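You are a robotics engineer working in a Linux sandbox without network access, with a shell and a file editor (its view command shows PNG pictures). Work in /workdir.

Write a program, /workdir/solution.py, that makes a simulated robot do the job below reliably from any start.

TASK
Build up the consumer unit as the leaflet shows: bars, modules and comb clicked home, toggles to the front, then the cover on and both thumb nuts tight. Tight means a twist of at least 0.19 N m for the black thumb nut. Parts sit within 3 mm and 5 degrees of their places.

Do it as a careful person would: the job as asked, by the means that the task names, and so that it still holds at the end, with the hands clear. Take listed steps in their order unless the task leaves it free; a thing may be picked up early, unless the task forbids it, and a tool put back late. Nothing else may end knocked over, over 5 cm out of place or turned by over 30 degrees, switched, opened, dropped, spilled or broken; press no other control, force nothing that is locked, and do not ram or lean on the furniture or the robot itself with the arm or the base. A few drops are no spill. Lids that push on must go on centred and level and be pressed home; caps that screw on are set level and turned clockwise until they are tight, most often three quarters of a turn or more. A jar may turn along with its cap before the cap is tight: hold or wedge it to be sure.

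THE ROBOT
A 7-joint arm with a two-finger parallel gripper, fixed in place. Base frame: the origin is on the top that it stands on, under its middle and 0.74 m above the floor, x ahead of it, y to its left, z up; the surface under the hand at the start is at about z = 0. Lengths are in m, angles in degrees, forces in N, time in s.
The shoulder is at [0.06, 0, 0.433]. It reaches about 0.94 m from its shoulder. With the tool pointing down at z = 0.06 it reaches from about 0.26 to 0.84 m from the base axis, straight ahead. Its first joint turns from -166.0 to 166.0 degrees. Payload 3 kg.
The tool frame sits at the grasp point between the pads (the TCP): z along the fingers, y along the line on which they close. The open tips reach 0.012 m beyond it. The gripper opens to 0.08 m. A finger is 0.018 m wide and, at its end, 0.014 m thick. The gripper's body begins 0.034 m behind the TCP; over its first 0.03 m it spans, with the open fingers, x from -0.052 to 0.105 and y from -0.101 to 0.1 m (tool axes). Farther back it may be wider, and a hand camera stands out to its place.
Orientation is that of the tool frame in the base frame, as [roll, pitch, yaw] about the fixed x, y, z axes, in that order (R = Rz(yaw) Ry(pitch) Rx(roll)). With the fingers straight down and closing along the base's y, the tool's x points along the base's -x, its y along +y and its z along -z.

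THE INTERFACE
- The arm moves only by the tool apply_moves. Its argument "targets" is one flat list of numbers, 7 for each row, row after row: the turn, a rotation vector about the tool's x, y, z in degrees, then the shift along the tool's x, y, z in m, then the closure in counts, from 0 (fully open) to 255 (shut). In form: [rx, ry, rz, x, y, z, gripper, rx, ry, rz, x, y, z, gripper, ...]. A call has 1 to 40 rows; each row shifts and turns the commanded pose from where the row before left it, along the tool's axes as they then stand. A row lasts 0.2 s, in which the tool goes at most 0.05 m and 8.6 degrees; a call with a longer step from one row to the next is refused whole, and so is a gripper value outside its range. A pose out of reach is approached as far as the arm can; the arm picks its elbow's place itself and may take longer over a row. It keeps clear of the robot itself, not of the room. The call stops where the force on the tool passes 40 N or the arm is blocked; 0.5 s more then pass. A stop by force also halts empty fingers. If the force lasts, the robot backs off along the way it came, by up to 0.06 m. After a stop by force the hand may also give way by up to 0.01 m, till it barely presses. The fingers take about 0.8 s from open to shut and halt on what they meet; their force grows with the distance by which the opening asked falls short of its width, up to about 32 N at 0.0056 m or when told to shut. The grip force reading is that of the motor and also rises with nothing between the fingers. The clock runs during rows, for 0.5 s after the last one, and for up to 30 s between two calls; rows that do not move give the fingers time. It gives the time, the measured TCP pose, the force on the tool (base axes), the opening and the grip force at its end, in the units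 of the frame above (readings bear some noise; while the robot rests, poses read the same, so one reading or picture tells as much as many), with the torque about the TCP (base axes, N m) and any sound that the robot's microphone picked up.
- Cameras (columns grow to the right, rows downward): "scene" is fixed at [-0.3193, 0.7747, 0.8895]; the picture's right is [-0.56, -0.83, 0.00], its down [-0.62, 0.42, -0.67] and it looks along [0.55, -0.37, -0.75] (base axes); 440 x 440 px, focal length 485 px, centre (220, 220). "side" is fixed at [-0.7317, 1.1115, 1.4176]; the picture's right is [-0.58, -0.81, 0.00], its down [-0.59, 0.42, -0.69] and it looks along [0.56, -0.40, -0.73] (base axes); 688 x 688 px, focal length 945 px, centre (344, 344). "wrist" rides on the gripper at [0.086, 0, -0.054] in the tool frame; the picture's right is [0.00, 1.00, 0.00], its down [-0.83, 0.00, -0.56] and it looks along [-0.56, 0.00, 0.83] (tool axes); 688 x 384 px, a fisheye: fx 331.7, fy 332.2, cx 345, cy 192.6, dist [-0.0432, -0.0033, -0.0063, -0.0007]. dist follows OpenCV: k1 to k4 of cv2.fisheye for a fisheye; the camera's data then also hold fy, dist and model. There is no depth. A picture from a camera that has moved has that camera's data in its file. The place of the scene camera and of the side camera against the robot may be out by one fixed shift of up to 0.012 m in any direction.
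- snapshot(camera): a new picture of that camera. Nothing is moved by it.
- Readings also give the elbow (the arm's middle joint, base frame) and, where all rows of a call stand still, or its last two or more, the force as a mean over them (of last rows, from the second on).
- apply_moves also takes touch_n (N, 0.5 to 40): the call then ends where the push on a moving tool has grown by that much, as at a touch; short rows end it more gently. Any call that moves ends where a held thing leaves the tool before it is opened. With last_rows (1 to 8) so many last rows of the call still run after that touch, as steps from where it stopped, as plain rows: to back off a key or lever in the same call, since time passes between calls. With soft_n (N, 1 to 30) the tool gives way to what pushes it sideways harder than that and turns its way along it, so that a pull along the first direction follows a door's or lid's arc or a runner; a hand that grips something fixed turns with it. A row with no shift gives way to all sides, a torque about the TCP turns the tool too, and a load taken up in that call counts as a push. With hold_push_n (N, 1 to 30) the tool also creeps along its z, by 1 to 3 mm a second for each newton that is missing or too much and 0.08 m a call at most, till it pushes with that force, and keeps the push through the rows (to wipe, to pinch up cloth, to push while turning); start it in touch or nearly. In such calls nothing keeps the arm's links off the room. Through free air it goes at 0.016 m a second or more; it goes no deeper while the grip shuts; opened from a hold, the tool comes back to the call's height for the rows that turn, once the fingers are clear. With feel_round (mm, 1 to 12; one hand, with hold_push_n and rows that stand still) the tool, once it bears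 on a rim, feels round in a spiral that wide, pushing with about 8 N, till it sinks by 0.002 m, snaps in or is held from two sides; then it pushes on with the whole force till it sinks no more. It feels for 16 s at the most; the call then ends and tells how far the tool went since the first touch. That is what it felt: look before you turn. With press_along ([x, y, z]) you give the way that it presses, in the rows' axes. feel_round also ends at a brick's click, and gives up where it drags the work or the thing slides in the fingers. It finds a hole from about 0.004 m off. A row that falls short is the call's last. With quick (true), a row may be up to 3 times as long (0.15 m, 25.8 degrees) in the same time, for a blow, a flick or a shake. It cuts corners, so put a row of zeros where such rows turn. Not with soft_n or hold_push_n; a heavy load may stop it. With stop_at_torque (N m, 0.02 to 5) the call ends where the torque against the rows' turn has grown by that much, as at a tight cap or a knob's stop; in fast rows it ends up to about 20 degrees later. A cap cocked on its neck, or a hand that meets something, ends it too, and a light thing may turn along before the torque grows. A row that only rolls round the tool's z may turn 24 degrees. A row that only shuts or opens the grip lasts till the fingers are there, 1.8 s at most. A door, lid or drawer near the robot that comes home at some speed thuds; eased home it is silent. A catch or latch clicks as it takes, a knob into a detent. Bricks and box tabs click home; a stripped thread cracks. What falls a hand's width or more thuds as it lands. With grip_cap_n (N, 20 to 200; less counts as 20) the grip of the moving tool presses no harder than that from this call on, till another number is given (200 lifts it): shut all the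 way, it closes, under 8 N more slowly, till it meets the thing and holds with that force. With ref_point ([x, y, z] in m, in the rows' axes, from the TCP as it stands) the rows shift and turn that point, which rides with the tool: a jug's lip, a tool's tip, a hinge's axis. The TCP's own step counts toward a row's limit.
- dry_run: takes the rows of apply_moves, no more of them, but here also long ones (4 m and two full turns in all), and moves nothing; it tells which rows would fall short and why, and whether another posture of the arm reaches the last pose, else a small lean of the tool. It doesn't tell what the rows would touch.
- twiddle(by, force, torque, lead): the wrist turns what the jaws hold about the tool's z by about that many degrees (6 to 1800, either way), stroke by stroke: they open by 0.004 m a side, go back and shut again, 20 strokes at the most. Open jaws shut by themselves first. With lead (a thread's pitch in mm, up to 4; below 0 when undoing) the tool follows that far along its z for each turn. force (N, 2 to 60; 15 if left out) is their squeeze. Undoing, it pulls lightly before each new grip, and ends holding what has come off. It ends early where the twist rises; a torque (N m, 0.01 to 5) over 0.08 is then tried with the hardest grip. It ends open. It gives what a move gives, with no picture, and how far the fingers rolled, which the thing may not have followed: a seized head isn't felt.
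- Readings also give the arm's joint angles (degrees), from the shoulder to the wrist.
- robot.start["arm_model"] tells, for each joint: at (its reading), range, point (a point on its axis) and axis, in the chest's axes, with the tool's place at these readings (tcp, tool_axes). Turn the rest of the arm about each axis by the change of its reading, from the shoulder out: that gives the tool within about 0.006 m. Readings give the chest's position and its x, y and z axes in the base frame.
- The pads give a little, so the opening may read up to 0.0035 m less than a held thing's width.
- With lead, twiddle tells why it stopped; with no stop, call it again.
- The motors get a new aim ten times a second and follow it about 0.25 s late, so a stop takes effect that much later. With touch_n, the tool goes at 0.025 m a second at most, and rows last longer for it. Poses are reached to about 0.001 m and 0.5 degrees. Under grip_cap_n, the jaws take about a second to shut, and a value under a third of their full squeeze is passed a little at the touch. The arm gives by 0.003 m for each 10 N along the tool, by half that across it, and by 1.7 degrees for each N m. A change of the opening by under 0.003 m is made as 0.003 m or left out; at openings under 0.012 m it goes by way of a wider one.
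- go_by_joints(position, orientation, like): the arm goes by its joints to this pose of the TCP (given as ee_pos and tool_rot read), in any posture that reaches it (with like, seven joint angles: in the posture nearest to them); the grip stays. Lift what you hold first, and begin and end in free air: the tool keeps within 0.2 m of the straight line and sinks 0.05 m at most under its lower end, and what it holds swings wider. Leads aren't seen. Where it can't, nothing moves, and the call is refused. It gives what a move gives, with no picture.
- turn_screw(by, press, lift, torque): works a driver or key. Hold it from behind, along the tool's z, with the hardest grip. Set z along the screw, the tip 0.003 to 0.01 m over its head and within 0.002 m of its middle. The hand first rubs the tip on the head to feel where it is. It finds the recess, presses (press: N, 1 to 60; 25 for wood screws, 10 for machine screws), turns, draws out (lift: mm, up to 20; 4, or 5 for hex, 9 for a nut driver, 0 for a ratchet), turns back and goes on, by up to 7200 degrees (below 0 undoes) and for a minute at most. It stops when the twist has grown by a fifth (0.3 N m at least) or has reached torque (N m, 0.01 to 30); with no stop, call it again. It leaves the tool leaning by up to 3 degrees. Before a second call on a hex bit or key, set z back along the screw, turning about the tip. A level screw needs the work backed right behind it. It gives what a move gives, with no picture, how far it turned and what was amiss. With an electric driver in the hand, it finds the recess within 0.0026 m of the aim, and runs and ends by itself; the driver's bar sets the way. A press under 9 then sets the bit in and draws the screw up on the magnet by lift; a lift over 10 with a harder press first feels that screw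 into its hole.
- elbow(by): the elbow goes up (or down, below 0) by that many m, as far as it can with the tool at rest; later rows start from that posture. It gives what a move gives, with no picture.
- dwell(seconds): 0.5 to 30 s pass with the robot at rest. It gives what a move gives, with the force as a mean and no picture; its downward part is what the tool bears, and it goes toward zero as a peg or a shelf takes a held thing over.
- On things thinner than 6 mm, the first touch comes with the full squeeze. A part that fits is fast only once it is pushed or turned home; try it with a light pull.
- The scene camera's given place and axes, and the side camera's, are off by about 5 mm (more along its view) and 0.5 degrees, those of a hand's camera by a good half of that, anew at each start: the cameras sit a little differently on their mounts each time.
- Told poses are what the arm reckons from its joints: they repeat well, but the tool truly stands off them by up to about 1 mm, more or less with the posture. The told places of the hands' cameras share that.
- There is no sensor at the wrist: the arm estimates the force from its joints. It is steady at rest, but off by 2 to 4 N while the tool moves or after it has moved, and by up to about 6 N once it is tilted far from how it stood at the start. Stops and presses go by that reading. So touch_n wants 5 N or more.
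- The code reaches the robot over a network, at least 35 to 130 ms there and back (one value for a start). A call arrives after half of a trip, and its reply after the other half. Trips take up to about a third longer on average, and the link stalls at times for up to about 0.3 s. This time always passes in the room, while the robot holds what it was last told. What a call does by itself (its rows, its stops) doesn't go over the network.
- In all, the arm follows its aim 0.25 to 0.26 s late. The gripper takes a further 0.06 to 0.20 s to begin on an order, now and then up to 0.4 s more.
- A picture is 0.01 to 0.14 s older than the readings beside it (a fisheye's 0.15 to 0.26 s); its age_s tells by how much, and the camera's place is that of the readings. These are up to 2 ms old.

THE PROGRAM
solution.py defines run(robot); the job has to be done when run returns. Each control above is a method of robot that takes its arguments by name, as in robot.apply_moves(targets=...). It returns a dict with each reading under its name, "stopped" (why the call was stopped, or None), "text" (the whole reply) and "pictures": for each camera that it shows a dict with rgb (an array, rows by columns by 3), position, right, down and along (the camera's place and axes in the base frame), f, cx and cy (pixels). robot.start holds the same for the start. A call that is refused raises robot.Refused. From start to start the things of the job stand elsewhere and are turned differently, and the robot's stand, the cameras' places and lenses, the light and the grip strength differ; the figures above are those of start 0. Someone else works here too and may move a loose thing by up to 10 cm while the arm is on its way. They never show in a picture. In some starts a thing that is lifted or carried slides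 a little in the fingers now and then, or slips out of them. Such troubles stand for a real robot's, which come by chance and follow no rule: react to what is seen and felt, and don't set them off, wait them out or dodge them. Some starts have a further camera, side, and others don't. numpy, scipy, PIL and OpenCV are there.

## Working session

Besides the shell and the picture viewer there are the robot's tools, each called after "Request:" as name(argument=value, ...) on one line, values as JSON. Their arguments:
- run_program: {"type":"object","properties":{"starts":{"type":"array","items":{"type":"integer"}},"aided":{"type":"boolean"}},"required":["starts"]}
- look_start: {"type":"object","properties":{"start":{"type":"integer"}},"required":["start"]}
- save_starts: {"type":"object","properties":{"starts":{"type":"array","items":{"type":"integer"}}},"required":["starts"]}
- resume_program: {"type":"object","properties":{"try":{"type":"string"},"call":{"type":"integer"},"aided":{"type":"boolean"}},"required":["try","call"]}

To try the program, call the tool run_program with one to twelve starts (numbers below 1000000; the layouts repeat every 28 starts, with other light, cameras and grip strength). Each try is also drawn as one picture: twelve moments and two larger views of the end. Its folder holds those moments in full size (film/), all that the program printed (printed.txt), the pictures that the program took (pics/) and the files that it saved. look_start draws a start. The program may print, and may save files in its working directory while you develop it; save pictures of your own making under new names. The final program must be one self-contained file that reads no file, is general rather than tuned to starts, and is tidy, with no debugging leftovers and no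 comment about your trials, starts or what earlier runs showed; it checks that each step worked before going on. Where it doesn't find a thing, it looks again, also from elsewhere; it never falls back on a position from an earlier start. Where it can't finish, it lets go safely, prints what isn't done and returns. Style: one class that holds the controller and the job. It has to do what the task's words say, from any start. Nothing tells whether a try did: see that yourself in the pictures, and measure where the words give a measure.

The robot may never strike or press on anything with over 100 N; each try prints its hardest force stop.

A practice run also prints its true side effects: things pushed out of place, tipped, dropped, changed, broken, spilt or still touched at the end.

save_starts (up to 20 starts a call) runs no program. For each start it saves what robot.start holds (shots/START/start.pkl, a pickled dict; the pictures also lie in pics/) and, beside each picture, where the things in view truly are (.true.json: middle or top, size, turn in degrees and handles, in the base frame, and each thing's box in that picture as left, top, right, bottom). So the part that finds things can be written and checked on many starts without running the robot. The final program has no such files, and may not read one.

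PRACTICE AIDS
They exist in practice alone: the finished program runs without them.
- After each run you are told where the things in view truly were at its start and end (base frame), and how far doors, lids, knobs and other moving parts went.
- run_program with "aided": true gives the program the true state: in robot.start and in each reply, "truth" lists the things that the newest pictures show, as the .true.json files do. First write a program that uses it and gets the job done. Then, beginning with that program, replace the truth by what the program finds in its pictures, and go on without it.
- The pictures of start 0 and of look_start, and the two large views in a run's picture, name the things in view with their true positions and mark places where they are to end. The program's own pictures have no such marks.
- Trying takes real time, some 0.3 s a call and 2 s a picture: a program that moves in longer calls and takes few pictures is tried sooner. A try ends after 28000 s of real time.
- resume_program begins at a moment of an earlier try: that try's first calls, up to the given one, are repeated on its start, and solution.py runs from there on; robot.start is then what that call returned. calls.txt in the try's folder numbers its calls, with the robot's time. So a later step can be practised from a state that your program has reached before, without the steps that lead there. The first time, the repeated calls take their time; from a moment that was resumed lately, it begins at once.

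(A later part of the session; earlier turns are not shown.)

```bash
cd /workdir && cat dev/p2_vis.py dev/p2b_find.py
```

```text
# ---------------------------------------------------------------- pictures

def project(view, points):
    """Pixels at which the fisheye camera sees these points."""
    q = (points - view.T[:3, 3]) @ view.T[:3, :3]
    r = np.hypot(q[..., 0], q[..., 1]) + 1e-12
    angle = np.arctan2(r, q[..., 2])
    bent = angle * np.polyval(view.lens, np.minimum(angle, 1.4) ** 2)
    return q[..., :2] * (bent / r)[..., None] * view.focal + view.centre


def rays_through(view, pixels):
    m = (pixels - view.centre) / view.focal
    angle = bent = np.minimum(norm(m, axis=-1), 1.15)
    for _ in range(6):
        angle = bent / np.polyval(view.lens, angle ** 2)
    rays = np.concatenate([direction(m) * np.sin(angle)[..., None], np.cos(angle)[..., None]], -1)
    return rays @ view.T[:3, :3].T


def in_picture(view, pixels, margin=5):
    u, v = pixels[..., 0], pixels[..., 1]
    height, width = view.image.shape[:2]
    return ((u > margin) & (u < width - 1 - margin) & (v > margin) & (v < height - 1 - margin)
            & (np.hypot(u - view.centre[0], v - view.centre[1]) < width / 2 - 4 - margin))


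def read_pixels(image, pixels):
    u, v = np.moveaxis(pixels.astype(np.float32), -1, 0)
    return cv2.remap(image, u, v, cv2.INTER_LINEAR, borderMode=cv2.BORDER_REPLICATE)


def colour_features(rgb):
    """Log brightness and two hues that do not depend on shading."""
    r, g, b = np.moveaxis(np.asarray(rgb, np.float32), -1, 0)
    total = r + g + b + 30
    return np.stack([0.25 * np.log(total), 1.5 * (r - g) / total, 0.9 * (r + g - 2 * b) / total], -1)


PAINT_FEATURES = colour_features(list(PAINTS.values()))


def visible_edges(view, shape, T, others):
    """Edge points of a shape that show in a view, with normal, expected contrast and weight."""
    bodies = [(shape, T)] + view.hand + others
    eye, points = view.T[:3, 3], apply(T, shape.points)
    pixels, distance = project(view, points), norm(points - eye, axis=1)
    along = project(view, points + 1e-3 * shape.tangents @ T[:3, :3].T) - pixels
    i = np.flatnonzero(in_picture(view, pixels) & (norm(along, axis=1) * distance > 0.1))
    i = i[cast(bodies, eye, direction(points[i] - eye))[0] > distance[i] - 4e-4]
    normal = direction(along[i])[:, ::-1] * [1, -1]
    beside = rays_through(view, np.vstack([pixels[i] + side * normal for side in (-0.3, 0.3, -2, 2)]))
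    depth, paint, face = (a.reshape(4, -1) for a in cast(bodies, eye, beside))
    shows = (((paint[0] != paint[1]) | (face[0] != face[1]) | (np.abs(depth[0] - depth[1]) > 0.003))
             & (depth[:2].min(0) > distance[i] - 0.002) & (depth[2:].min(0) > distance[i] - 0.012))
    alone = ((paint[:2] == paint[2:]) & (face[:2] == face[2:])).all(0)
    contrast = PAINT_FEATURES[paint[1]] - PAINT_FEATURES[paint[0]]
    return i[shows], normal[shows], contrast[shows], np.where(alone, 1.0, 0.3)[shows]


def edge_candidates(view, pixels, normal, contrast, reach):
    """Offsets along each normal at which the picture has an edge, and how well it matches."""
    s = np.arange(-reach - 2.5, reach + 2.6, 0.5)
    line = pixels[:, None] + s[:, None] * normal[:, None]
    along = (normal[:, ::-1] * [1, -1])[:, None]
    colour = sum(read_pixels(view.image, line + k * along) for k in (-1.5, 0, 1.5)) / 3
    slope = norm(colour[:, 5:-3] - colour[:, 3:-5], axis=2)
    features = colour_features(colour)
    step = features[:, 9:-1] - features[:, 1:-9]
    size = norm(contrast, axis=1)[:, None]
    match = (np.clip(1.4 * np.einsum("nsk,nk->ns", direction(step), direction(contrast)) - 0.2, 0.02, 1)
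             * np.clip(norm(step, axis=2) / (0.5 * size + 1e-6), 0.1, 1))
    before, here, after = slope[:, :-2], slope[:, 1:-1], slope[:, 2:]
    peak = (here >= before) & (here > after)
    offset = s[5:-5] + 0.25 * (before - after) / np.minimum(before - 2 * here + after, -1e-6)
    strength = (here / (colour[:, 5:-5].mean(2) + 40)) ** 2
    return peak * offset, peak * np.where(size > 0.09, match, 0.4) * strength / (strength + 0.0225)


def fit_edges(shape, T, views, others, spread, widths=(4, 2.5, 1.5, 1), frame=None, calibrate=False):
    """Moves a shape from T till its edges lie on those in the views.

    spread holds the expected shifts (mm) and turns (degrees) along the axes of frame, and widths
    the shrinking search range in pixels.  With calibrate, the camera's place on its mount is
    fitted too and the views are moved.  Gives the pose and the share of edges that were found.
    """
    frame = pose(middle(shape, T)) if frame is None else frame
    centre, axes = frame[:3, 3], frame[:3, :3]
    spread = np.r_[spread, np.array([5, 5, 5, 0.6, 0.6, 0.6]) * calibrate] + 1e-3
    prior = 4 / (spread * np.tile(np.repeat([1e-3, np.pi / 180], 3), 2)) ** 2
    total, support = np.zeros(12), 0.0
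    for width in widths:
        found = []
        for view in views:
            i, normal, contrast, weight = visible_edges(view, shape, T, others)
            if len(i) < 6:
                continue
            points = apply(T, shape.points[i])
            pixels = project(view, points)
            g = np.stack([((project(view, points + 1e-5 * e) - pixels) * normal).sum(1) * 1e5
                          for e in np.eye(3)], 1)
            jacobian = np.c_[g @ axes, np.cross(points - centre, g) @ axes, -g @ view.T[:3, :3],
                             -np.cross(points - view.T[:3, 3], g) @ view.T[:3, :3]]
            expected = weight * np.where(norm(contrast, axis=1) > 0.09, 1.0, 0.25)
            found.append((jacobian, weight, expected,
                          *edge_candidates(view, pixels, normal, contrast, int(2.5 * width + 2))))
        if not found:
            return T, 0.0
        jacobian, weight, expected, offset, score = (np.concatenate(a) for a in zip(*found))
        best, x = score.max(1), np.zeros(12)
        for _ in range(8):
            residual = offset - (jacobian @ x)[:, None]
            vote = score * np.exp(-0.5 * (residual / width) ** 2)
            votes = vote.sum(1)
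            pull = jacobian.T * (weight * votes * best / (votes + 0.15 * best + 0.02))
            x += np.linalg.solve(pull @ jacobian + np.diag(prior),
                                 pull @ ((vote * residual).sum(1) / (votes + 1e-9)) - prior * (x + total))
        support = (weight * vote.max(1)).sum() / (expected.sum() + 5)
        total += x
        spin = turn(180 / np.pi, axes @ x[3:6])
        T = pose(centre + axes @ x[:3] - spin @ centre, spin) @ T
        for view in views if calibrate else ():
            view.T = view.T @ pose(x[6:9], turn(180 / np.pi, x[9:]))
    return T, support


# ---------------------------------------------------------------- finding things by colour

EYES = np.array([turn(137.5 * i) @ turn(np.degrees(np.arccos(1 - i / 110)), Y) @ UP for i in range(220)])
COLOURS = 64 ** 3


def any_of(table, *paints):
    return table[[PAINT[name] for name in paints]].max(0)


def agreement_table():
    """How surely each colour (6 bits a channel) shows each paint.

    Column 0 is for hidden pixels, and the second half for pixels that a known thing accounts for.
    """
    rgb = np.indices((64, 64, 64), np.float32).reshape(3, -1).T * 4 + 2
    total, seen = rgb.sum(1), colour_features(rgb)
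    table = np.zeros((len(PAINTS), 2 * COLOURS), np.float32)
    fresh, known = table[:, :COLOURS], table[:, COLOURS:]
    for likelihood, (name, colour) in zip(fresh, PAINTS.items()):
        hue = colour_features(np.outer(total / sum(colour), colour))[:, 1:]
        size, way, off = norm(hue, axis=1), direction(hue + 1e-6), seen[:, 1:] - hue
        along, across = 0.018 + 2.5 / total + 0.2 * size, 0.015 + 2 / total + 0.09 * size
        shade = np.log(total / sum(colour))
        shade /= np.where(shade > 0, *((0.35, 0.9) if name == "wood" else (0.4, 0.65)))
        errors = (off * way).sum(1) / along, off * way[:, ::-1] @ [1, -1] / across, shade
        likelihood[:] = np.exp(-sum(error ** 2 for error in errors) / 2) / (along * across)
    wood = fresh[PAINT["wood"]].copy()
    like_wood = any_of(fresh, "grey", "black", "yellow", "orange")
    for i, name in enumerate(PAINTS):
        fresh[i] /= fresh[i] + (like_wood if name == "wood" else wood) + 8
    fresh[PAINT["brass"]] = np.maximum(0.9 * any_of(fresh, "brass", "yellow", "label"),
                                       0.4 * any_of(fresh, "wood", "board", "grey", "black"))
    fresh[:, 0] = 0
    known[:] = 0.3 * fresh
    known[PAINT["wood"]] = 1
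    return table


AGREEMENT = agreement_table()
VIVID = any_of(AGREEMENT, "red", "blue", "yellow", "green", "orange") > 0.6


def table_colour(pictures):
    """The commonest hue in the middle of the pictures, at its usual brightness."""
    rgb = np.vstack([p["rgb"][:260:4, 90:-90:4].reshape(-1, 3) for p in pictures]) + 1.0
    rgb = rgb[(rgb[:, 0] > 1.08 * rgb[:, 2]) & (rgb.sum(1) > 120)]
    hue = colour_features(rgb)[:, 1:]
    mode = np.median(hue, 0)
    for _ in range(8):
        near = norm(hue - mode, axis=1) < 0.05
        mode = hue[near].mean(0)
    return np.median(rgb[near], 0)


def make_view(picture, wood, mount, hand):
    """A picture, balanced so that the table has its known colour, with its camera."""
    image = cv2.GaussianBlur(picture["rgb"].astype(np.float32), (0, 0), 0.6) * np.float32(PAINTS["wood"] / wood)
    rgb = image[::4, ::4].reshape(-1, 3)
    on_table = norm((colour_features(rgb) - PAINT_FEATURES[PAINT["wood"]])[:, 1:], axis=1) < 0.04
    if on_table.mean() > 0.03:
        image *= np.clip(sum(PAINTS["wood"]) / np.percentile(rgb[on_table].sum(1), 60), 0.6, 1.6)
    left, _, right = np.linalg.svd(np.array([picture["right"], picture["down"], picture["along"]]).T)
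    told = pose(picture["position"], left @ right)
    view = Record(image=image, told=told, T=told @ mount, hand=hand, masks={},
                  focal=np.array([picture["f"], picture["fy"]]), centre=np.array([picture["cx"], picture["cy"]]),
                  lens=np.r_[picture["dist"][::-1], 1])
    height, width = image.shape[:2]
    grid = np.stack(np.meshgrid(np.arange(0.5, width, 2), np.arange(0.5, height, 2)), -1)
    view.rays = (rays_through(view, grid) @ view.T[:3, :3]).reshape(-1, 3)
    view.outside = ~in_picture(view, grid, 1)
    view.colours = np.maximum(np.minimum(image, 255).astype(int) // 4 @ [4096, 64, 1], 1).astype(np.int32)
    return view


def covered(view, bodies):
    """The pixels that these bodies account for."""
    mask, colours = np.zeros(view.outside.shape, np.uint8), view.colours[::2, ::2].ravel()
    for shape, T in bodies:
        key = id(shape), T.tobytes()
        if key not in view.masks:
            camera = inv(T) @ view.T
            offset, radius = shape.bounds.mean(0) - camera[:3, 3], norm(np.ptp(shape.bounds, axis=0)) / 2
            least = np.sqrt(offset @ offset - radius ** 2) if norm(offset) > radius else -np.inf
            i = np.flatnonzero(view.rays @ (offset @ camera[:3, :3]) > least)
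            distance, paint, _ = cast_on_shape(shape, camera[:3, 3], view.rays[i] @ camera[:3, :3].T)
            view.masks[key] = i[(distance < np.inf) & (~VIVID[colours[i]] | (AGREEMENT[paint, colours[i]] > 0.3))]
        mask.flat[view.masks[key]] = 1
    mask = cv2.resize(mask | view.outside, view.colours.shape[::-1], interpolation=cv2.INTER_NEAREST)
    return cv2.dilate(mask, np.ones((3, 3))) > 0


def hide(view, bodies, behind=False):
    """Blanks the hand and these bodies for a search, or marks them as what lies behind the sought thing."""
    view.open = np.where(covered(view, bodies), (view.colours + COLOURS) * behind, view.colours)
    view.open[covered(view, view.hand)] = 0


def open_colours(view, points):
    u, v = np.moveaxis(project(view, points) + 0.5, -1, 0).astype(int)
    return view.open[np.clip(v, 0, len(view.open) - 1), np.clip(u, 0, view.open.shape[1] - 1)]


def paint_share(views, paint, points):
    """How much of the paint the views show at these points."""
    hits, seen = 0.0, 1.0
    for view in views:
        colour, weight = open_colours(view, points), 1 / ((points - view.T[:3, 3]) ** 2).sum(-1)
        hits, seen = hits + weight * AGREEMENT[paint, colour], seen + weight * (colour > 0)
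    return hits / seen


def resting_pose(shape, up):
    """The shape on the table with this direction of its own upward, its middle over the origin."""
    axes = upright(up)
    points = shape.points @ axes.T
    return pose(-np.r_[(points.min(0) + points.max(0))[:2] / 2, points[:, 2].min()], axes)


def make_looks(shape, count=120):
    """For each direction of view: points on a shape and beside it, with their paints."""
    margin, centre = 0.006 + 0.05 * np.ptp(shape.bounds, axis=0).max(), shape.bounds.mean(0)
    aims = np.random.default_rng(0).uniform(shape.bounds[0] - margin, shape.bounds[1] + margin, (900, 3))
    points, paints = [], []
    for eye in centre + 0.45 * EYES:
        rays = direction(aims - eye)
        distance, paint, _ = cast_on_shape(shape, eye, rays)
        points.append(eye + rays * np.where(distance < np.inf, distance, norm(aims - eye, axis=1))[:, None])
        paints.append(np.where(distance < np.inf, paint, PAINT["wood"]))
    area = np.bincount(np.ravel(paints[:90]), minlength=len(PAINTS)) / np.size(paints[:90])
    share = np.sqrt(area) * (area > 0.003)
    share /= share.sum()
    quota = np.round(count * share).astype(int)
    chosen = np.array([np.concatenate([np.resize(np.flatnonzero(paint == p), n) for p, n in enumerate(quota)])
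                       for paint in paints])
    paint = np.repeat(np.arange(len(PAINTS)), quota)
    return Record(points=np.take_along_axis(np.array(points), chosen[..., None], 1), paint=paint, centre=centre,
                  shows=np.take_along_axis(np.array(paints), chosen, 1) == paint, share=share[quota > 0],
                  groups=(paint[:, None] == np.flatnonzero(quota)) / quota[quota > 0])


def colour_scores(looks, axes, places, views, stride=1):
    """How well a shape explains the open pixels in each of these poses (0 to 1)."""
    hits, seen = np.zeros((2, len(places), len(looks.share)))
    centres = places + axes @ looks.centre
    for view in views:
        i = np.flatnonzero(in_picture(view, project(view, centres), -30))
        toward = np.einsum("nj,njk->nk", view.T[:3, 3] - centres[i], axes[i])
        side = (toward @ EYES.T).argmax(1)
        colour = open_colours(view, looks.points[side, ::stride] @ axes[i].swapaxes(1, 2) + places[i, None])
        weight = stride * looks.shows[side, ::stride] / (toward ** 2).sum(1)[:, None]
        hits[i] += weight * AGREEMENT[looks.paint[::stride], colour] @ looks.groups[::stride]
        seen[i] += weight * (colour > 0) @ looks.groups[::stride]
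    return np.exp(np.log((hits + 0.2) / (seen + 1) + 0.03) @ looks.share)


def climb(looks, T, views, step, level):
    """The best score and pose near a given one; a level shape only slides and turns on the table."""
    moves = np.array(list(product((0, -1, 1), repeat=6)))
    moves = moves[~moves[:, 2:5].any(1) if level else np.count_nonzero(moves, 1) <= 3]
    scale = 1.0
    for _ in range(14):
        axes = turn(scale * (6 if level else 10), moves[:, 3:]) @ T[:3, :3]
        places = apply(T, looks.centre) + scale * step * moves[:, :3] - axes @ looks.centre
        scores = colour_scores(looks, axes, places, views)
        best = scores.argmax()
        T, scale = pose(places[best], axes[best]), scale if best else scale / 2
        if scale < 0.25:
            break
    return scores[best], T


def likely_poses(looks, key, views, region, rest):
    """The best few (score, pose) of a shape in a region, seeded where its key paint shows.

    With a resting pose the shape stands on the table; without one it may lie anyhow and on other things.
    """
    level = rest is not None
    sides = EYES @ rest[2, :3] > 0.8 if level else slice(None)
    keyed = looks.points[sides][looks.shows[sides] & (looks.paint == key)]
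    if not len(keyed):
        return []
    spread = apply(rest, keyed)[:, :2].std(0) if level else np.sort(keyed.std(0))[1:]
    step, centre = np.clip(0.7 * spread.min(), 0.005, 0.02), keyed.mean(0)
    heights = [apply(rest, centre)[2]] if level else np.arange(0.01, 0.13, 0.01)
    cells = np.stack(np.meshgrid(*(np.arange(lo, hi, step) for lo, hi in np.transpose(region)), heights), -1)
    shown = paint_share(views, key, cells)
    inner, outer = (cv2.GaussianBlur(shown, (0, 0), k * norm(spread) / step) for k in (0.5, 1.5))
    cells = cells.reshape(-1, 3)[np.argsort((outer - inner).ravel())[:250]]
    if level:
        axes = np.repeat(turn(12, np.outer(range(30), UP)) @ rest[:3, :3], len(cells), 0)
        cells = np.tile(cells, (30, 1))
    else:
        axes = Rotation.random(20000, 0).as_matrix()
        cells = cells[(len(cells) * np.linspace(0, 0.99, len(axes)) ** 2).astype(int)]
    places, found = cells - axes @ centre, []
    scores = colour_scores(looks, axes, places, views, 2)
    for _ in range(3 if level else 12):
        best = scores.argmax()
        found.append(climb(looks, pose(places[best], axes[best]), views, 0.7 * step, level))
        scores[(norm(cells - cells[best], axis=1) < 3 * step) & ((axes * axes[best]).sum((1, 2)) > 2.6)] = 0
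    return sorted(found, key=lambda f: -f[0])


def colour_match(shape, T, views, others):
    """How well the visible pixels of a shape show its paints, and how much of it is visible."""
    aims = apply(T, np.random.default_rng(0).uniform(*shape.bounds, (1500, 3)))
    hits, seen, visible = np.zeros(len(PAINTS)), np.zeros(len(PAINTS)), 0.0
    for view in views:
        eye, pixels = view.T[:3, 3], project(view, aims)
        rays = direction(aims - eye)
        distance, paint, _ = cast([(shape, T)], eye, rays)
        own = paint != PAINT["wood"]
        shows = own & in_picture(view, pixels) & (cast(others + view.hand, eye, rays)[0] > distance - 0.001)
        u, v = (pixels[shows] + 0.5).astype(int).T
        weight = 1 / distance[shows] ** 2
        hits += np.bincount(paint[shows], weight * AGREEMENT[paint[shows], view.colours[v, u]], len(PAINTS))
        seen += np.bincount(paint[shows], weight, len(PAINTS))
        visible = max(visible, shows.sum() / max(own.sum(), 1))
    if not visible:
        return 0.0, 0.0
    return np.exp(np.average(np.log(hits / (seen + 1e-9) + 0.03), weights=np.sqrt(seen))), visible


def settle(shape, T, views, others, spread, frame=None):
    """Fits the edges, searching as widely as the spread asks.  Gives the pose, its quality and its visible share."""
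    centre = middle(shape, T)
    worth = [in_picture(v, project(v, apply(T, shape.points[::7]))).mean() / norm(v.T[:3, 3] - centre) for v in views]
    views = [views[i] for i in np.argsort(worth)[::-1][:4] if worth[i] > 0.3 * max(worth)]
    if not views:
        return T, 0.0, 0.0
    widest = np.clip(max(spread[:3]) / 1000 * views[0].focal[0] / norm(views[0].T[:3, 3] - centre), 2, 9)
    T, support = fit_edges(shape, T, views, others, spread, np.geomspace(widest, 1, 5), frame)
    match, visible = colour_match(shape, T, views, others)
    return T, np.sqrt(support * match), visible
```

```bash
cd /workdir && cat dev/p1_geo.py dev/p3_path.py
```

```text
"""Builds up the consumer unit: bars, modules, comb, cover and thumb nuts.

Every thing is a model of boxes and cylinders.  The hand camera finds it by colour, and its
edges are then fitted to the picture, on the table as well as in the hand.  Poses are 4 x 4
matrices in the base frame, in m; the tables of sizes are in mm.
"""
from contextlib import suppress
from functools import lru_cache
from itertools import islice, product
from types import SimpleNamespace as Record

import cv2
import numpy as np
from numpy.linalg import inv, norm
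from scipy.spatial.transform import Rotation

# ---------------------------------------------------------------- poses

X, Y, UP = np.eye(3)
FINGERS_DOWN = np.diag([-1.0, 1.0, -1.0])


def pose(place=(0, 0, 0), axes=np.eye(3)):
    T = np.eye(4)
    T[:3, :3], T[:3, 3] = axes, place
    return T


def turn(degrees, axis=UP):
    return Rotation.from_rotvec(np.radians(degrees) * np.asarray(axis, float)).as_matrix()


def rotation_vector(axes):
    return Rotation.from_matrix(axes).as_rotvec(degrees=True)


def apply(T, points):
    return np.asarray(points) @ T[:3, :3].T + T[:3, 3]


def shifted(T, by):
    return pose(T[:3, 3] + by, T[:3, :3])


def direction(v):
    return v / (norm(v, axis=-1, keepdims=True) + 1e-12)


def upright(v):
    """The least turn that makes a vector point up."""
    return Rotation.align_vectors([UP], [direction(np.array(v, float))])[0].as_matrix()


def bearing(v):
    return np.degrees(np.arctan2(v[1], v[0]))


def difference(A, B):
    """Distance and angle between two poses."""
    return norm(A[:3, 3] - B[:3, 3]), norm(rotation_vector(A[:3, :3].T @ B[:3, :3]))


def tool_down(place, heading):
    """Tool pose with the fingers down and the camera looking along the heading."""
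    return pose(place, turn(heading) @ FINGERS_DOWN)


# ---------------------------------------------------------------- models

PAINTS = dict(wood=(135, 113, 90), board=(62, 42, 27), label=(110, 96, 24), white=(180, 178, 177),
              grey=(145, 146, 149), rail=(160, 156, 140), slate=(88, 92, 101), black=(33, 33, 35),
              hole=(8, 8, 8), red=(140, 34, 32), blue=(29, 64, 138), yellow=(185, 150, 40),
              green=(34, 102, 50), orange=(175, 80, 28), brass=(140, 118, 70))
PAINT = {name: i for i, name in enumerate(PAINTS)}


def box(paint, x, y, z):
    """A solid; each range is a pair of bounds or a half width."""
    return PAINT[paint], False, [(-r, r) if np.isscalar(r) else sorted(r) for r in (x, y, z)]


def cylinder(paint, x, radius, z):
    return PAINT[paint], True, [(x - radius, x + radius), (-radius, radius), z]


def make_shape(solids, step=2.0):
    """The solids as arrays, with points and tangents along all of their edges."""
    paint, is_round, ranges = (np.array(a) for a in zip(*solids))
    lo, hi = ranges[..., 0] / 1000, ranges[..., 1] / 1000
    points, tangents = [], []
    for low, size, rounded in zip(lo, hi - lo, is_round):
        if rounded:
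            t = np.linspace(0, 2 * np.pi, max(16, int(size[0] * 3140 / step)), endpoint=False)
            for z in (0, 1):
                points.append(low + size * np.c_[0.5 + np.cos(t) / 2, 0.5 + np.sin(t) / 2, z + 0 * t])
                tangents.append(np.c_[-np.sin(t), np.cos(t), 0 * t])
            continue
        for axis, u, v in product(range(3), (0, 1), (0, 1)):
            n = int(size[axis] * 1000 / step + 0.4)
            t = (np.arange(n) + 0.5) / max(n, 1)
            points.append(low + size * np.roll(np.c_[t, u + 0 * t, v + 0 * t], axis, 1))
            tangents.append(np.tile(np.eye(3)[axis], (n, 1)))
    corners = np.vstack([np.where(pick, hi, lo) for pick in product((False, True), repeat=3)])
    return Record(lo=lo, hi=hi, paint=paint, round=is_round, bounds=np.array([lo.min(0), hi.max(0)]),
                  points=np.vstack(points), tangents=np.vstack(tangents), corners=corners)


def joined(shape, part, offset):
    """One shape of two, the second shifted by the offset."""
    moved = {name: getattr(part, name) + offset for name in ("lo", "hi", "bounds", "points", "corners")}
    whole = Record(**{name: np.concatenate([array, moved.get(name, getattr(part, name))])
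                      for name, array in vars(shape).items()})
    whole.bounds = np.array([whole.lo.min(0), whole.hi.max(0)])
    return whole


def holder_solids(x, y, length, width):
    """A holder for a bar or the comb: a pedestal with a three-sided wall at each end."""
    a, b = length / 2 + 0.5, width / 2 + 0.5
    solids = [box("grey", (x - a - 3, x + a + 3), (y - b - 3, y + b + 3), (15, 30))]
    for s in (-1, 1):
        solids.append(box("grey", (x + s * a, x + s * (a + 3)), (y - b - 3, y + b + 3), (30, 36)))
        solids += [box("grey", (x + s * (a - 12), x + s * (a + 3)), (y + t * b, y + t * (b + 3)), (30, 36))
                   for t in (-1, 1)]
    return solids


def unit_shape():
    solids = [box("board", 185, 100, (0, 12)), box("label", 55.2, (-97.8, -83.7), (11, 12.2)),
              box("white", 170, 80, (12, 15)), box("rail", 120, 17.3, (15, 30))]
    for s in (-1, 1):
        solids += [box("white", 170, (s * 77, s * 80), (12, 29.8)),
                   box("white", (s * 167, s * 170), 80, (12, 29.8)),
                   cylinder("white", s * 150, 8.8, (15, 71)), cylinder("grey", s * 150, 3, (71, 89))]
        solids += holder_solids(s * 60, 60, 90, 14)
    solids += [box("black", (x - 0.4, x + 0.4), 15, (30, 36)) for x in (-110, -70, *range(-30, 111, 20))]
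    return make_shape(solids + holder_solids(20, -54, 140, 12), 3.0)


def module_shape(paint, half):
    solids = [box("grey", half, (-31, 41), (5, 45.5)), box("grey", half, (-41, -31), (5, 21.2)),
              box("grey", half, (-41, -18.3), (0, 5)), box("grey", half, (18.3, 41), (0, 5)),
              box(paint, half, 22.2, (45.5, 65.3))]
    if paint != "grey":
        solids += [box("grey" if paint == "black" else "black", half - 2.3, (-13.7, -5.6), (65.3, 73)),
                   box("white", half - 1.6, (7.4, 16.6), (65, 65.5))]
    return make_shape(solids, 1.5)


def bar_shape(paint):
    return make_shape([box(paint, 44.8, 6.8, (0, 18)), box("brass", 41, 3.9, (18, 25.7))], 1.5)


def comb_shape():
    teeth = [box("orange", (x - 3.1, x + 3.1), (5.9, 21), (16.6, 18)) for x in range(-60, 61, 20)]
    return make_shape([box("orange", 70, 5.9, (0, 22)), box("orange", 14.8, 5.9, (22, 40))] + teeth, 1.5)


def cover_shape():
    solids = []
    for s in (-1, 1):
        solids += [box("white", 170, (s * 23.8, s * 80), (41.5, 44.2)),
                   box("white", (s * 110.4, s * 170), 80, (41.5, 44.2)),
                   box("white", 170, (s * 77, s * 80), (0, 44.2)),
                   box("white", (s * 167, s * 170), 80, (0, 44.2)),
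                   box("slate", 29.6, (s * 49.8, s * 60.3), (44.2, 61.8)),
                   cylinder("hole", s * 150, 3.8, (44, 44.25))]
    return make_shape(solids)


def nut_shape():
    return make_shape([cylinder("black", 0, 12.7, (4.9, 16)), cylinder("black", 0, 7, (0, 4.9)),
                       cylinder("hole", 0, 4, (-0.05, 16.05))], 1.0)


@lru_cache(maxsize=None)
def hand_shape(gap):
    """The gripper, its cameras and the wrist in the tool frame, at an opening in m."""
    g = gap * 500
    solids = [box("white", 21, 101, (-50, -34)), box("white", 30, 101, (-102, -50)),
              box("black", (-52, -20), 16, (-72, -34)), box("black", (68, 106), 17, (-82, -42)),
              box("black", (30, 75), 7, (-105, -68)), box("white", 48, 48, (-270, -102))]
    for s in (-1, 1):
        solids += [box("black", 9, (s * g, s * (g + 14)), (-7, 12)),
                   box("white", 10, (s * g, s * (g + 20)), (-16, -7)),
                   box("white", 11, (s * g, s * (g + 27)), (-34, -16))]
    return make_shape(solids, 8.0)


STAND = make_shape([box("black", (-200, 146), (-132, 217), (70, 101)), cylinder("grey", 0, 110, (0, 12)),
                    cylinder("grey", 0, 70, (12, 70)), box("white", (-95, 75), 95, (101, 240)),
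                    cylinder("white", 60, 75, (101, 430))], 6.0)
LEAFLET_FOOT = make_shape([box("white", 210, (0, 191), (-2, 1)), box("white", 130, (120, 186), (0, 20))], 6.0)


def pieces(sequence, size):
    return [sequence[i:i + size] for i in range(0, len(sequence), size)]


def cast_on_shape(shape, origin, all_rays):
    """Distance, paint and face of the nearest solid along each ray, in the shape's frame."""
    all_rays = np.where(np.abs(all_rays) < 1e-9, 1e-9, all_rays)
    distance, (paint, face) = np.full(len(all_rays), np.inf), np.zeros((2, len(all_rays)), int)
    t = (shape.bounds[:, None] - origin) / all_rays
    hits = np.flatnonzero(np.maximum(t.min(0).max(1), 0) <= t.max(0).min(1))
    for hit in pieces(hits, 1000):
        rays = all_rays[hit]
        a, b = (shape.lo - origin) / rays[:, None], (shape.hi - origin) / rays[:, None]
        near, far = np.minimum(a, b), np.maximum(a, b)
        for i in np.flatnonzero(shape.round):
            centre = (shape.lo[i, :2] + shape.hi[i, :2]) / 2 - origin[:2]
            radius = (shape.hi[i, 0] - shape.lo[i, 0]) / 2
            A, B = (rays[:, :2] ** 2).sum(1), rays[:, :2] @ centre
            D = B * B - A * (centre @ centre - radius ** 2)
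            root = np.sqrt(np.maximum(D, 0))
            near[:, i, :2] = np.where(D > 0, (B - root) / A, np.inf)[:, None]
            far[:, i, :2] = ((B + root) / A)[:, None]
        t = np.maximum(np.maximum(near[..., 0], near[..., 1]), near[..., 2])
        t[(t > np.minimum(np.minimum(far[..., 0], far[..., 1]), far[..., 2])) | (t < 0)] = np.inf
        first, row = t.argmin(1), np.arange(len(hit))
        distance[hit], paint[hit], face[hit] = t[row, first], shape.paint[first], near[row, first].argmax(1)
    return distance, paint, face


def cast(bodies, origin, rays):
    """The same for the table and a list of (shape, pose), in the base frame."""
    distance = (origin[2] + 1e-4) / np.maximum(-rays[:, 2], 1e-3)
    paint, face = np.full(len(rays), PAINT["wood"]), np.full(len(rays), 2)
    for shape, T in bodies:
        t, p, f = cast_on_shape(shape, (origin - T[:3, 3]) @ T[:3, :3], rays @ T[:3, :3])
        nearer = t < distance
        distance[nearer], paint[nearer], face[nearer] = t[nearer], p[nearer], f[nearer]
    return distance, paint, face


def gap_to_shape(shape, points, limit):
    """Least distance (below 0 inside) from points in a shape's frame to the shape."""
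    points = points[((points > shape.bounds[0] - limit) & (points < shape.bounds[1] + limit)).all(1)]
    if not len(points):
        return limit
    offset = points[:, None] - (shape.lo + shape.hi) / 2
    half = (shape.hi - shape.lo) / 2
    d = np.abs(offset) - half
    d[:, shape.round, 0] = norm(offset[:, shape.round, :2], axis=2) - half[shape.round, 0]
    d[:, shape.round, 1] = -1
    return min(limit, (norm(np.maximum(d, 0), axis=2) + np.minimum(d.max(2), 0)).min())


def clearance(shape, T, bodies, limit=0.02):
    """Least distance between a shape at T and the bodies, up to the limit."""
    least = limit
    for other, U in bodies:
        relative = inv(U) @ T
        corners = apply(relative, shape.corners)
        if ((corners.min(0) < other.bounds[1] + least) & (corners.max(0) > other.bounds[0] - least)).all():
            least = gap_to_shape(other, np.vstack([corners, apply(relative, shape.points)]), least)
            least = min(least, gap_to_shape(shape, apply(inv(relative), other.points[::2]), max(least, 0)))
            if least < min(limit, 0):
                break
    return least


def lowest(shape, T):
    return apply(T, shape.points)[:, 2].min()


def middle(shape, T):
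    return apply(T, shape.bounds.mean(0))


def reversed_pose(shape, T, axis=UP):
    """A shape's pose after half a turn round an axis through its middle."""
    centre, axes = middle(shape, T), turn(180, axis)
    return pose(centre - axes @ centre, axes) @ T
# ---------------------------------------------------------------- paths

SHOULDER = np.array([0.06, 0.0, 0.433])
WRIST_RADIUS = 0.14


def to_polar(T):
    """Radius, azimuth and height round the shoulder, and the tool's heading and lean from there."""
    offset = T[:2, 3] - SHOULDER[:2]
    axes = turn(-bearing(offset)) @ T[:3, :3] @ FINGERS_DOWN
    lean = direction(np.cross(UP, axes[:, 2])) * np.degrees(np.arccos(np.clip(axes[2, 2], -1, 1)))
    heading = (bearing(turn(-1, lean) @ axes[:, 0]) + 135) % 360 - 135
    return np.array([norm(offset), bearing(offset), T[2, 3], heading, *lean[:2]])


def from_polar(radius, azimuth, height, heading, roll=0.0, pitch=0.0):
    place = turn(azimuth) @ [radius, 0, height] + SHOULDER * [1, 1, 0]
    return pose(place, turn(azimuth) @ turn(1, [roll, pitch, 0]) @ turn(heading) @ FINGERS_DOWN)


def wrist_at(T):
    """The wrist's place from the shoulder at a tool pose."""
    flange = T[:3, 3] - 0.207 * T[:3, 2] - SHOULDER
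    return flange - 0.088 * direction(flange - (flange @ T[:3, 2]) * T[:3, 2])


def stretch(T):
    return norm(wrist_at(T))


def wrist_bend(T):
    """The sines by which the hand is bent from the forearm with the elbow up: inward and sideways."""
    wrist, d = wrist_at(T), stretch(T)
    slope = np.arccos(wrist[2] / d) + np.arccos(min(1, (d * d + 0.0476) / (0.7856 * d)))
    return (T[:3, 2] @ turn(bearing(wrist)) @ turn(np.degrees(slope) + 12.1, Y))[:2]


def strained(T):
    """Whether a pose takes the elbow or the wrist to the end of its range."""
    inward, sideways = wrist_bend(T)
    return stretch(T) < 0.225 or inward < (0.1 if abs(sideways) > 0.1 else -0.5)


def outward(T):
    return direction(np.r_[T[:2, 3] - SHOULDER[:2], 0])


def eased(T):
    """The pose, moved outward till the arm is no longer folded tightly nor its wrist straight."""
    while stretch(T) < 0.27 or stretch(T) < 0.4 and wrist_bend(T)[0] < 0.17:
        T = shifted(T, 0.005 * outward(T))
    return T


def arc(A, B):
    """Poses from A to B along an arc round the shoulder that keeps the wrist within its range."""
    a, b = to_polar(A), to_polar(B)
    count = int(max(1, np.ceil(np.abs((b - a) / [0.03, 4, 0.03, 8, 6, 6]).max())))
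    return [from_polar(*(a + (b - a) * i / count)) for i in range(1, count + 1)]


def rows_along(poses, closure, step=0.04, spin=8.0):
    rows = []
    for A, B in zip(poses, poses[1:]):
        rotation, shift = rotation_vector(A[:3, :3].T @ B[:3, :3]), B[:3, 3] - A[:3, 3]
        n = int(max(1, np.ceil(norm(shift) / step), np.ceil(norm(rotation) / spin)))
        rows += [[*rotation / n, *shift / n @ A[:3, :3] @ turn(i / n, rotation), closure] for i in range(n)]
    return rows


def closure_for(gap):
    return int(np.clip(255 * (1 - gap / 0.08), 0, 255))


def between(A, B, share):
    rotation = rotation_vector(A[:3, :3].T @ B[:3, :3])
    return pose(A[:3, 3] + share * (B - A)[:3, 3], A[:3, :3] @ turn(share, rotation))


def line(A, B, step=0.03):
    distance, angle = difference(A, B)
    count = int(np.ceil(max(distance / step, angle / 8) - 1e-6))
    return [between(A, B, i / count) for i in range(1, count + 1)] or [B]


def within_reach(T, spare_turn=0, spare_stretch=0.0):
    return (0.19 + spare_stretch < stretch(T) < 0.715 - spare_stretch
            and -115 + spare_turn < to_polar(T)[3] < 205 - spare_turn)


def can_grip(T):
    """Whether the fingers point downward enough and close along the table."""
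    return abs(T[2, 1]) < 0.65 and T[2, 2] < -0.35


def room(load, T, bodies, limit=0.02, table=True):
    """Least distance from what the tool carries at T to the bodies and the table, up to the limit."""
    return min(clearance(shape, T @ H, bodies, min(limit, lowest(shape, T @ H)) if table else limit)
               for shape, H in load)


def lifted(load, T, height):
    """The pose, raised till what the tool carries is that high over the table."""
    return shifted(T, UP * max(0, height - min(lowest(shape, T @ H) for shape, H in load)))


def alike_poses(A, B, distance, angle):
    return (np.array(difference(A, B)) < (distance, angle)).all()


def alike(thing, A, B, distance, angle):
    return any(alike_poses(A @ pose(axes=turn(a)), B, distance, angle + 8 * thing.kind.round)
               for a in thing.kind.turns)
```

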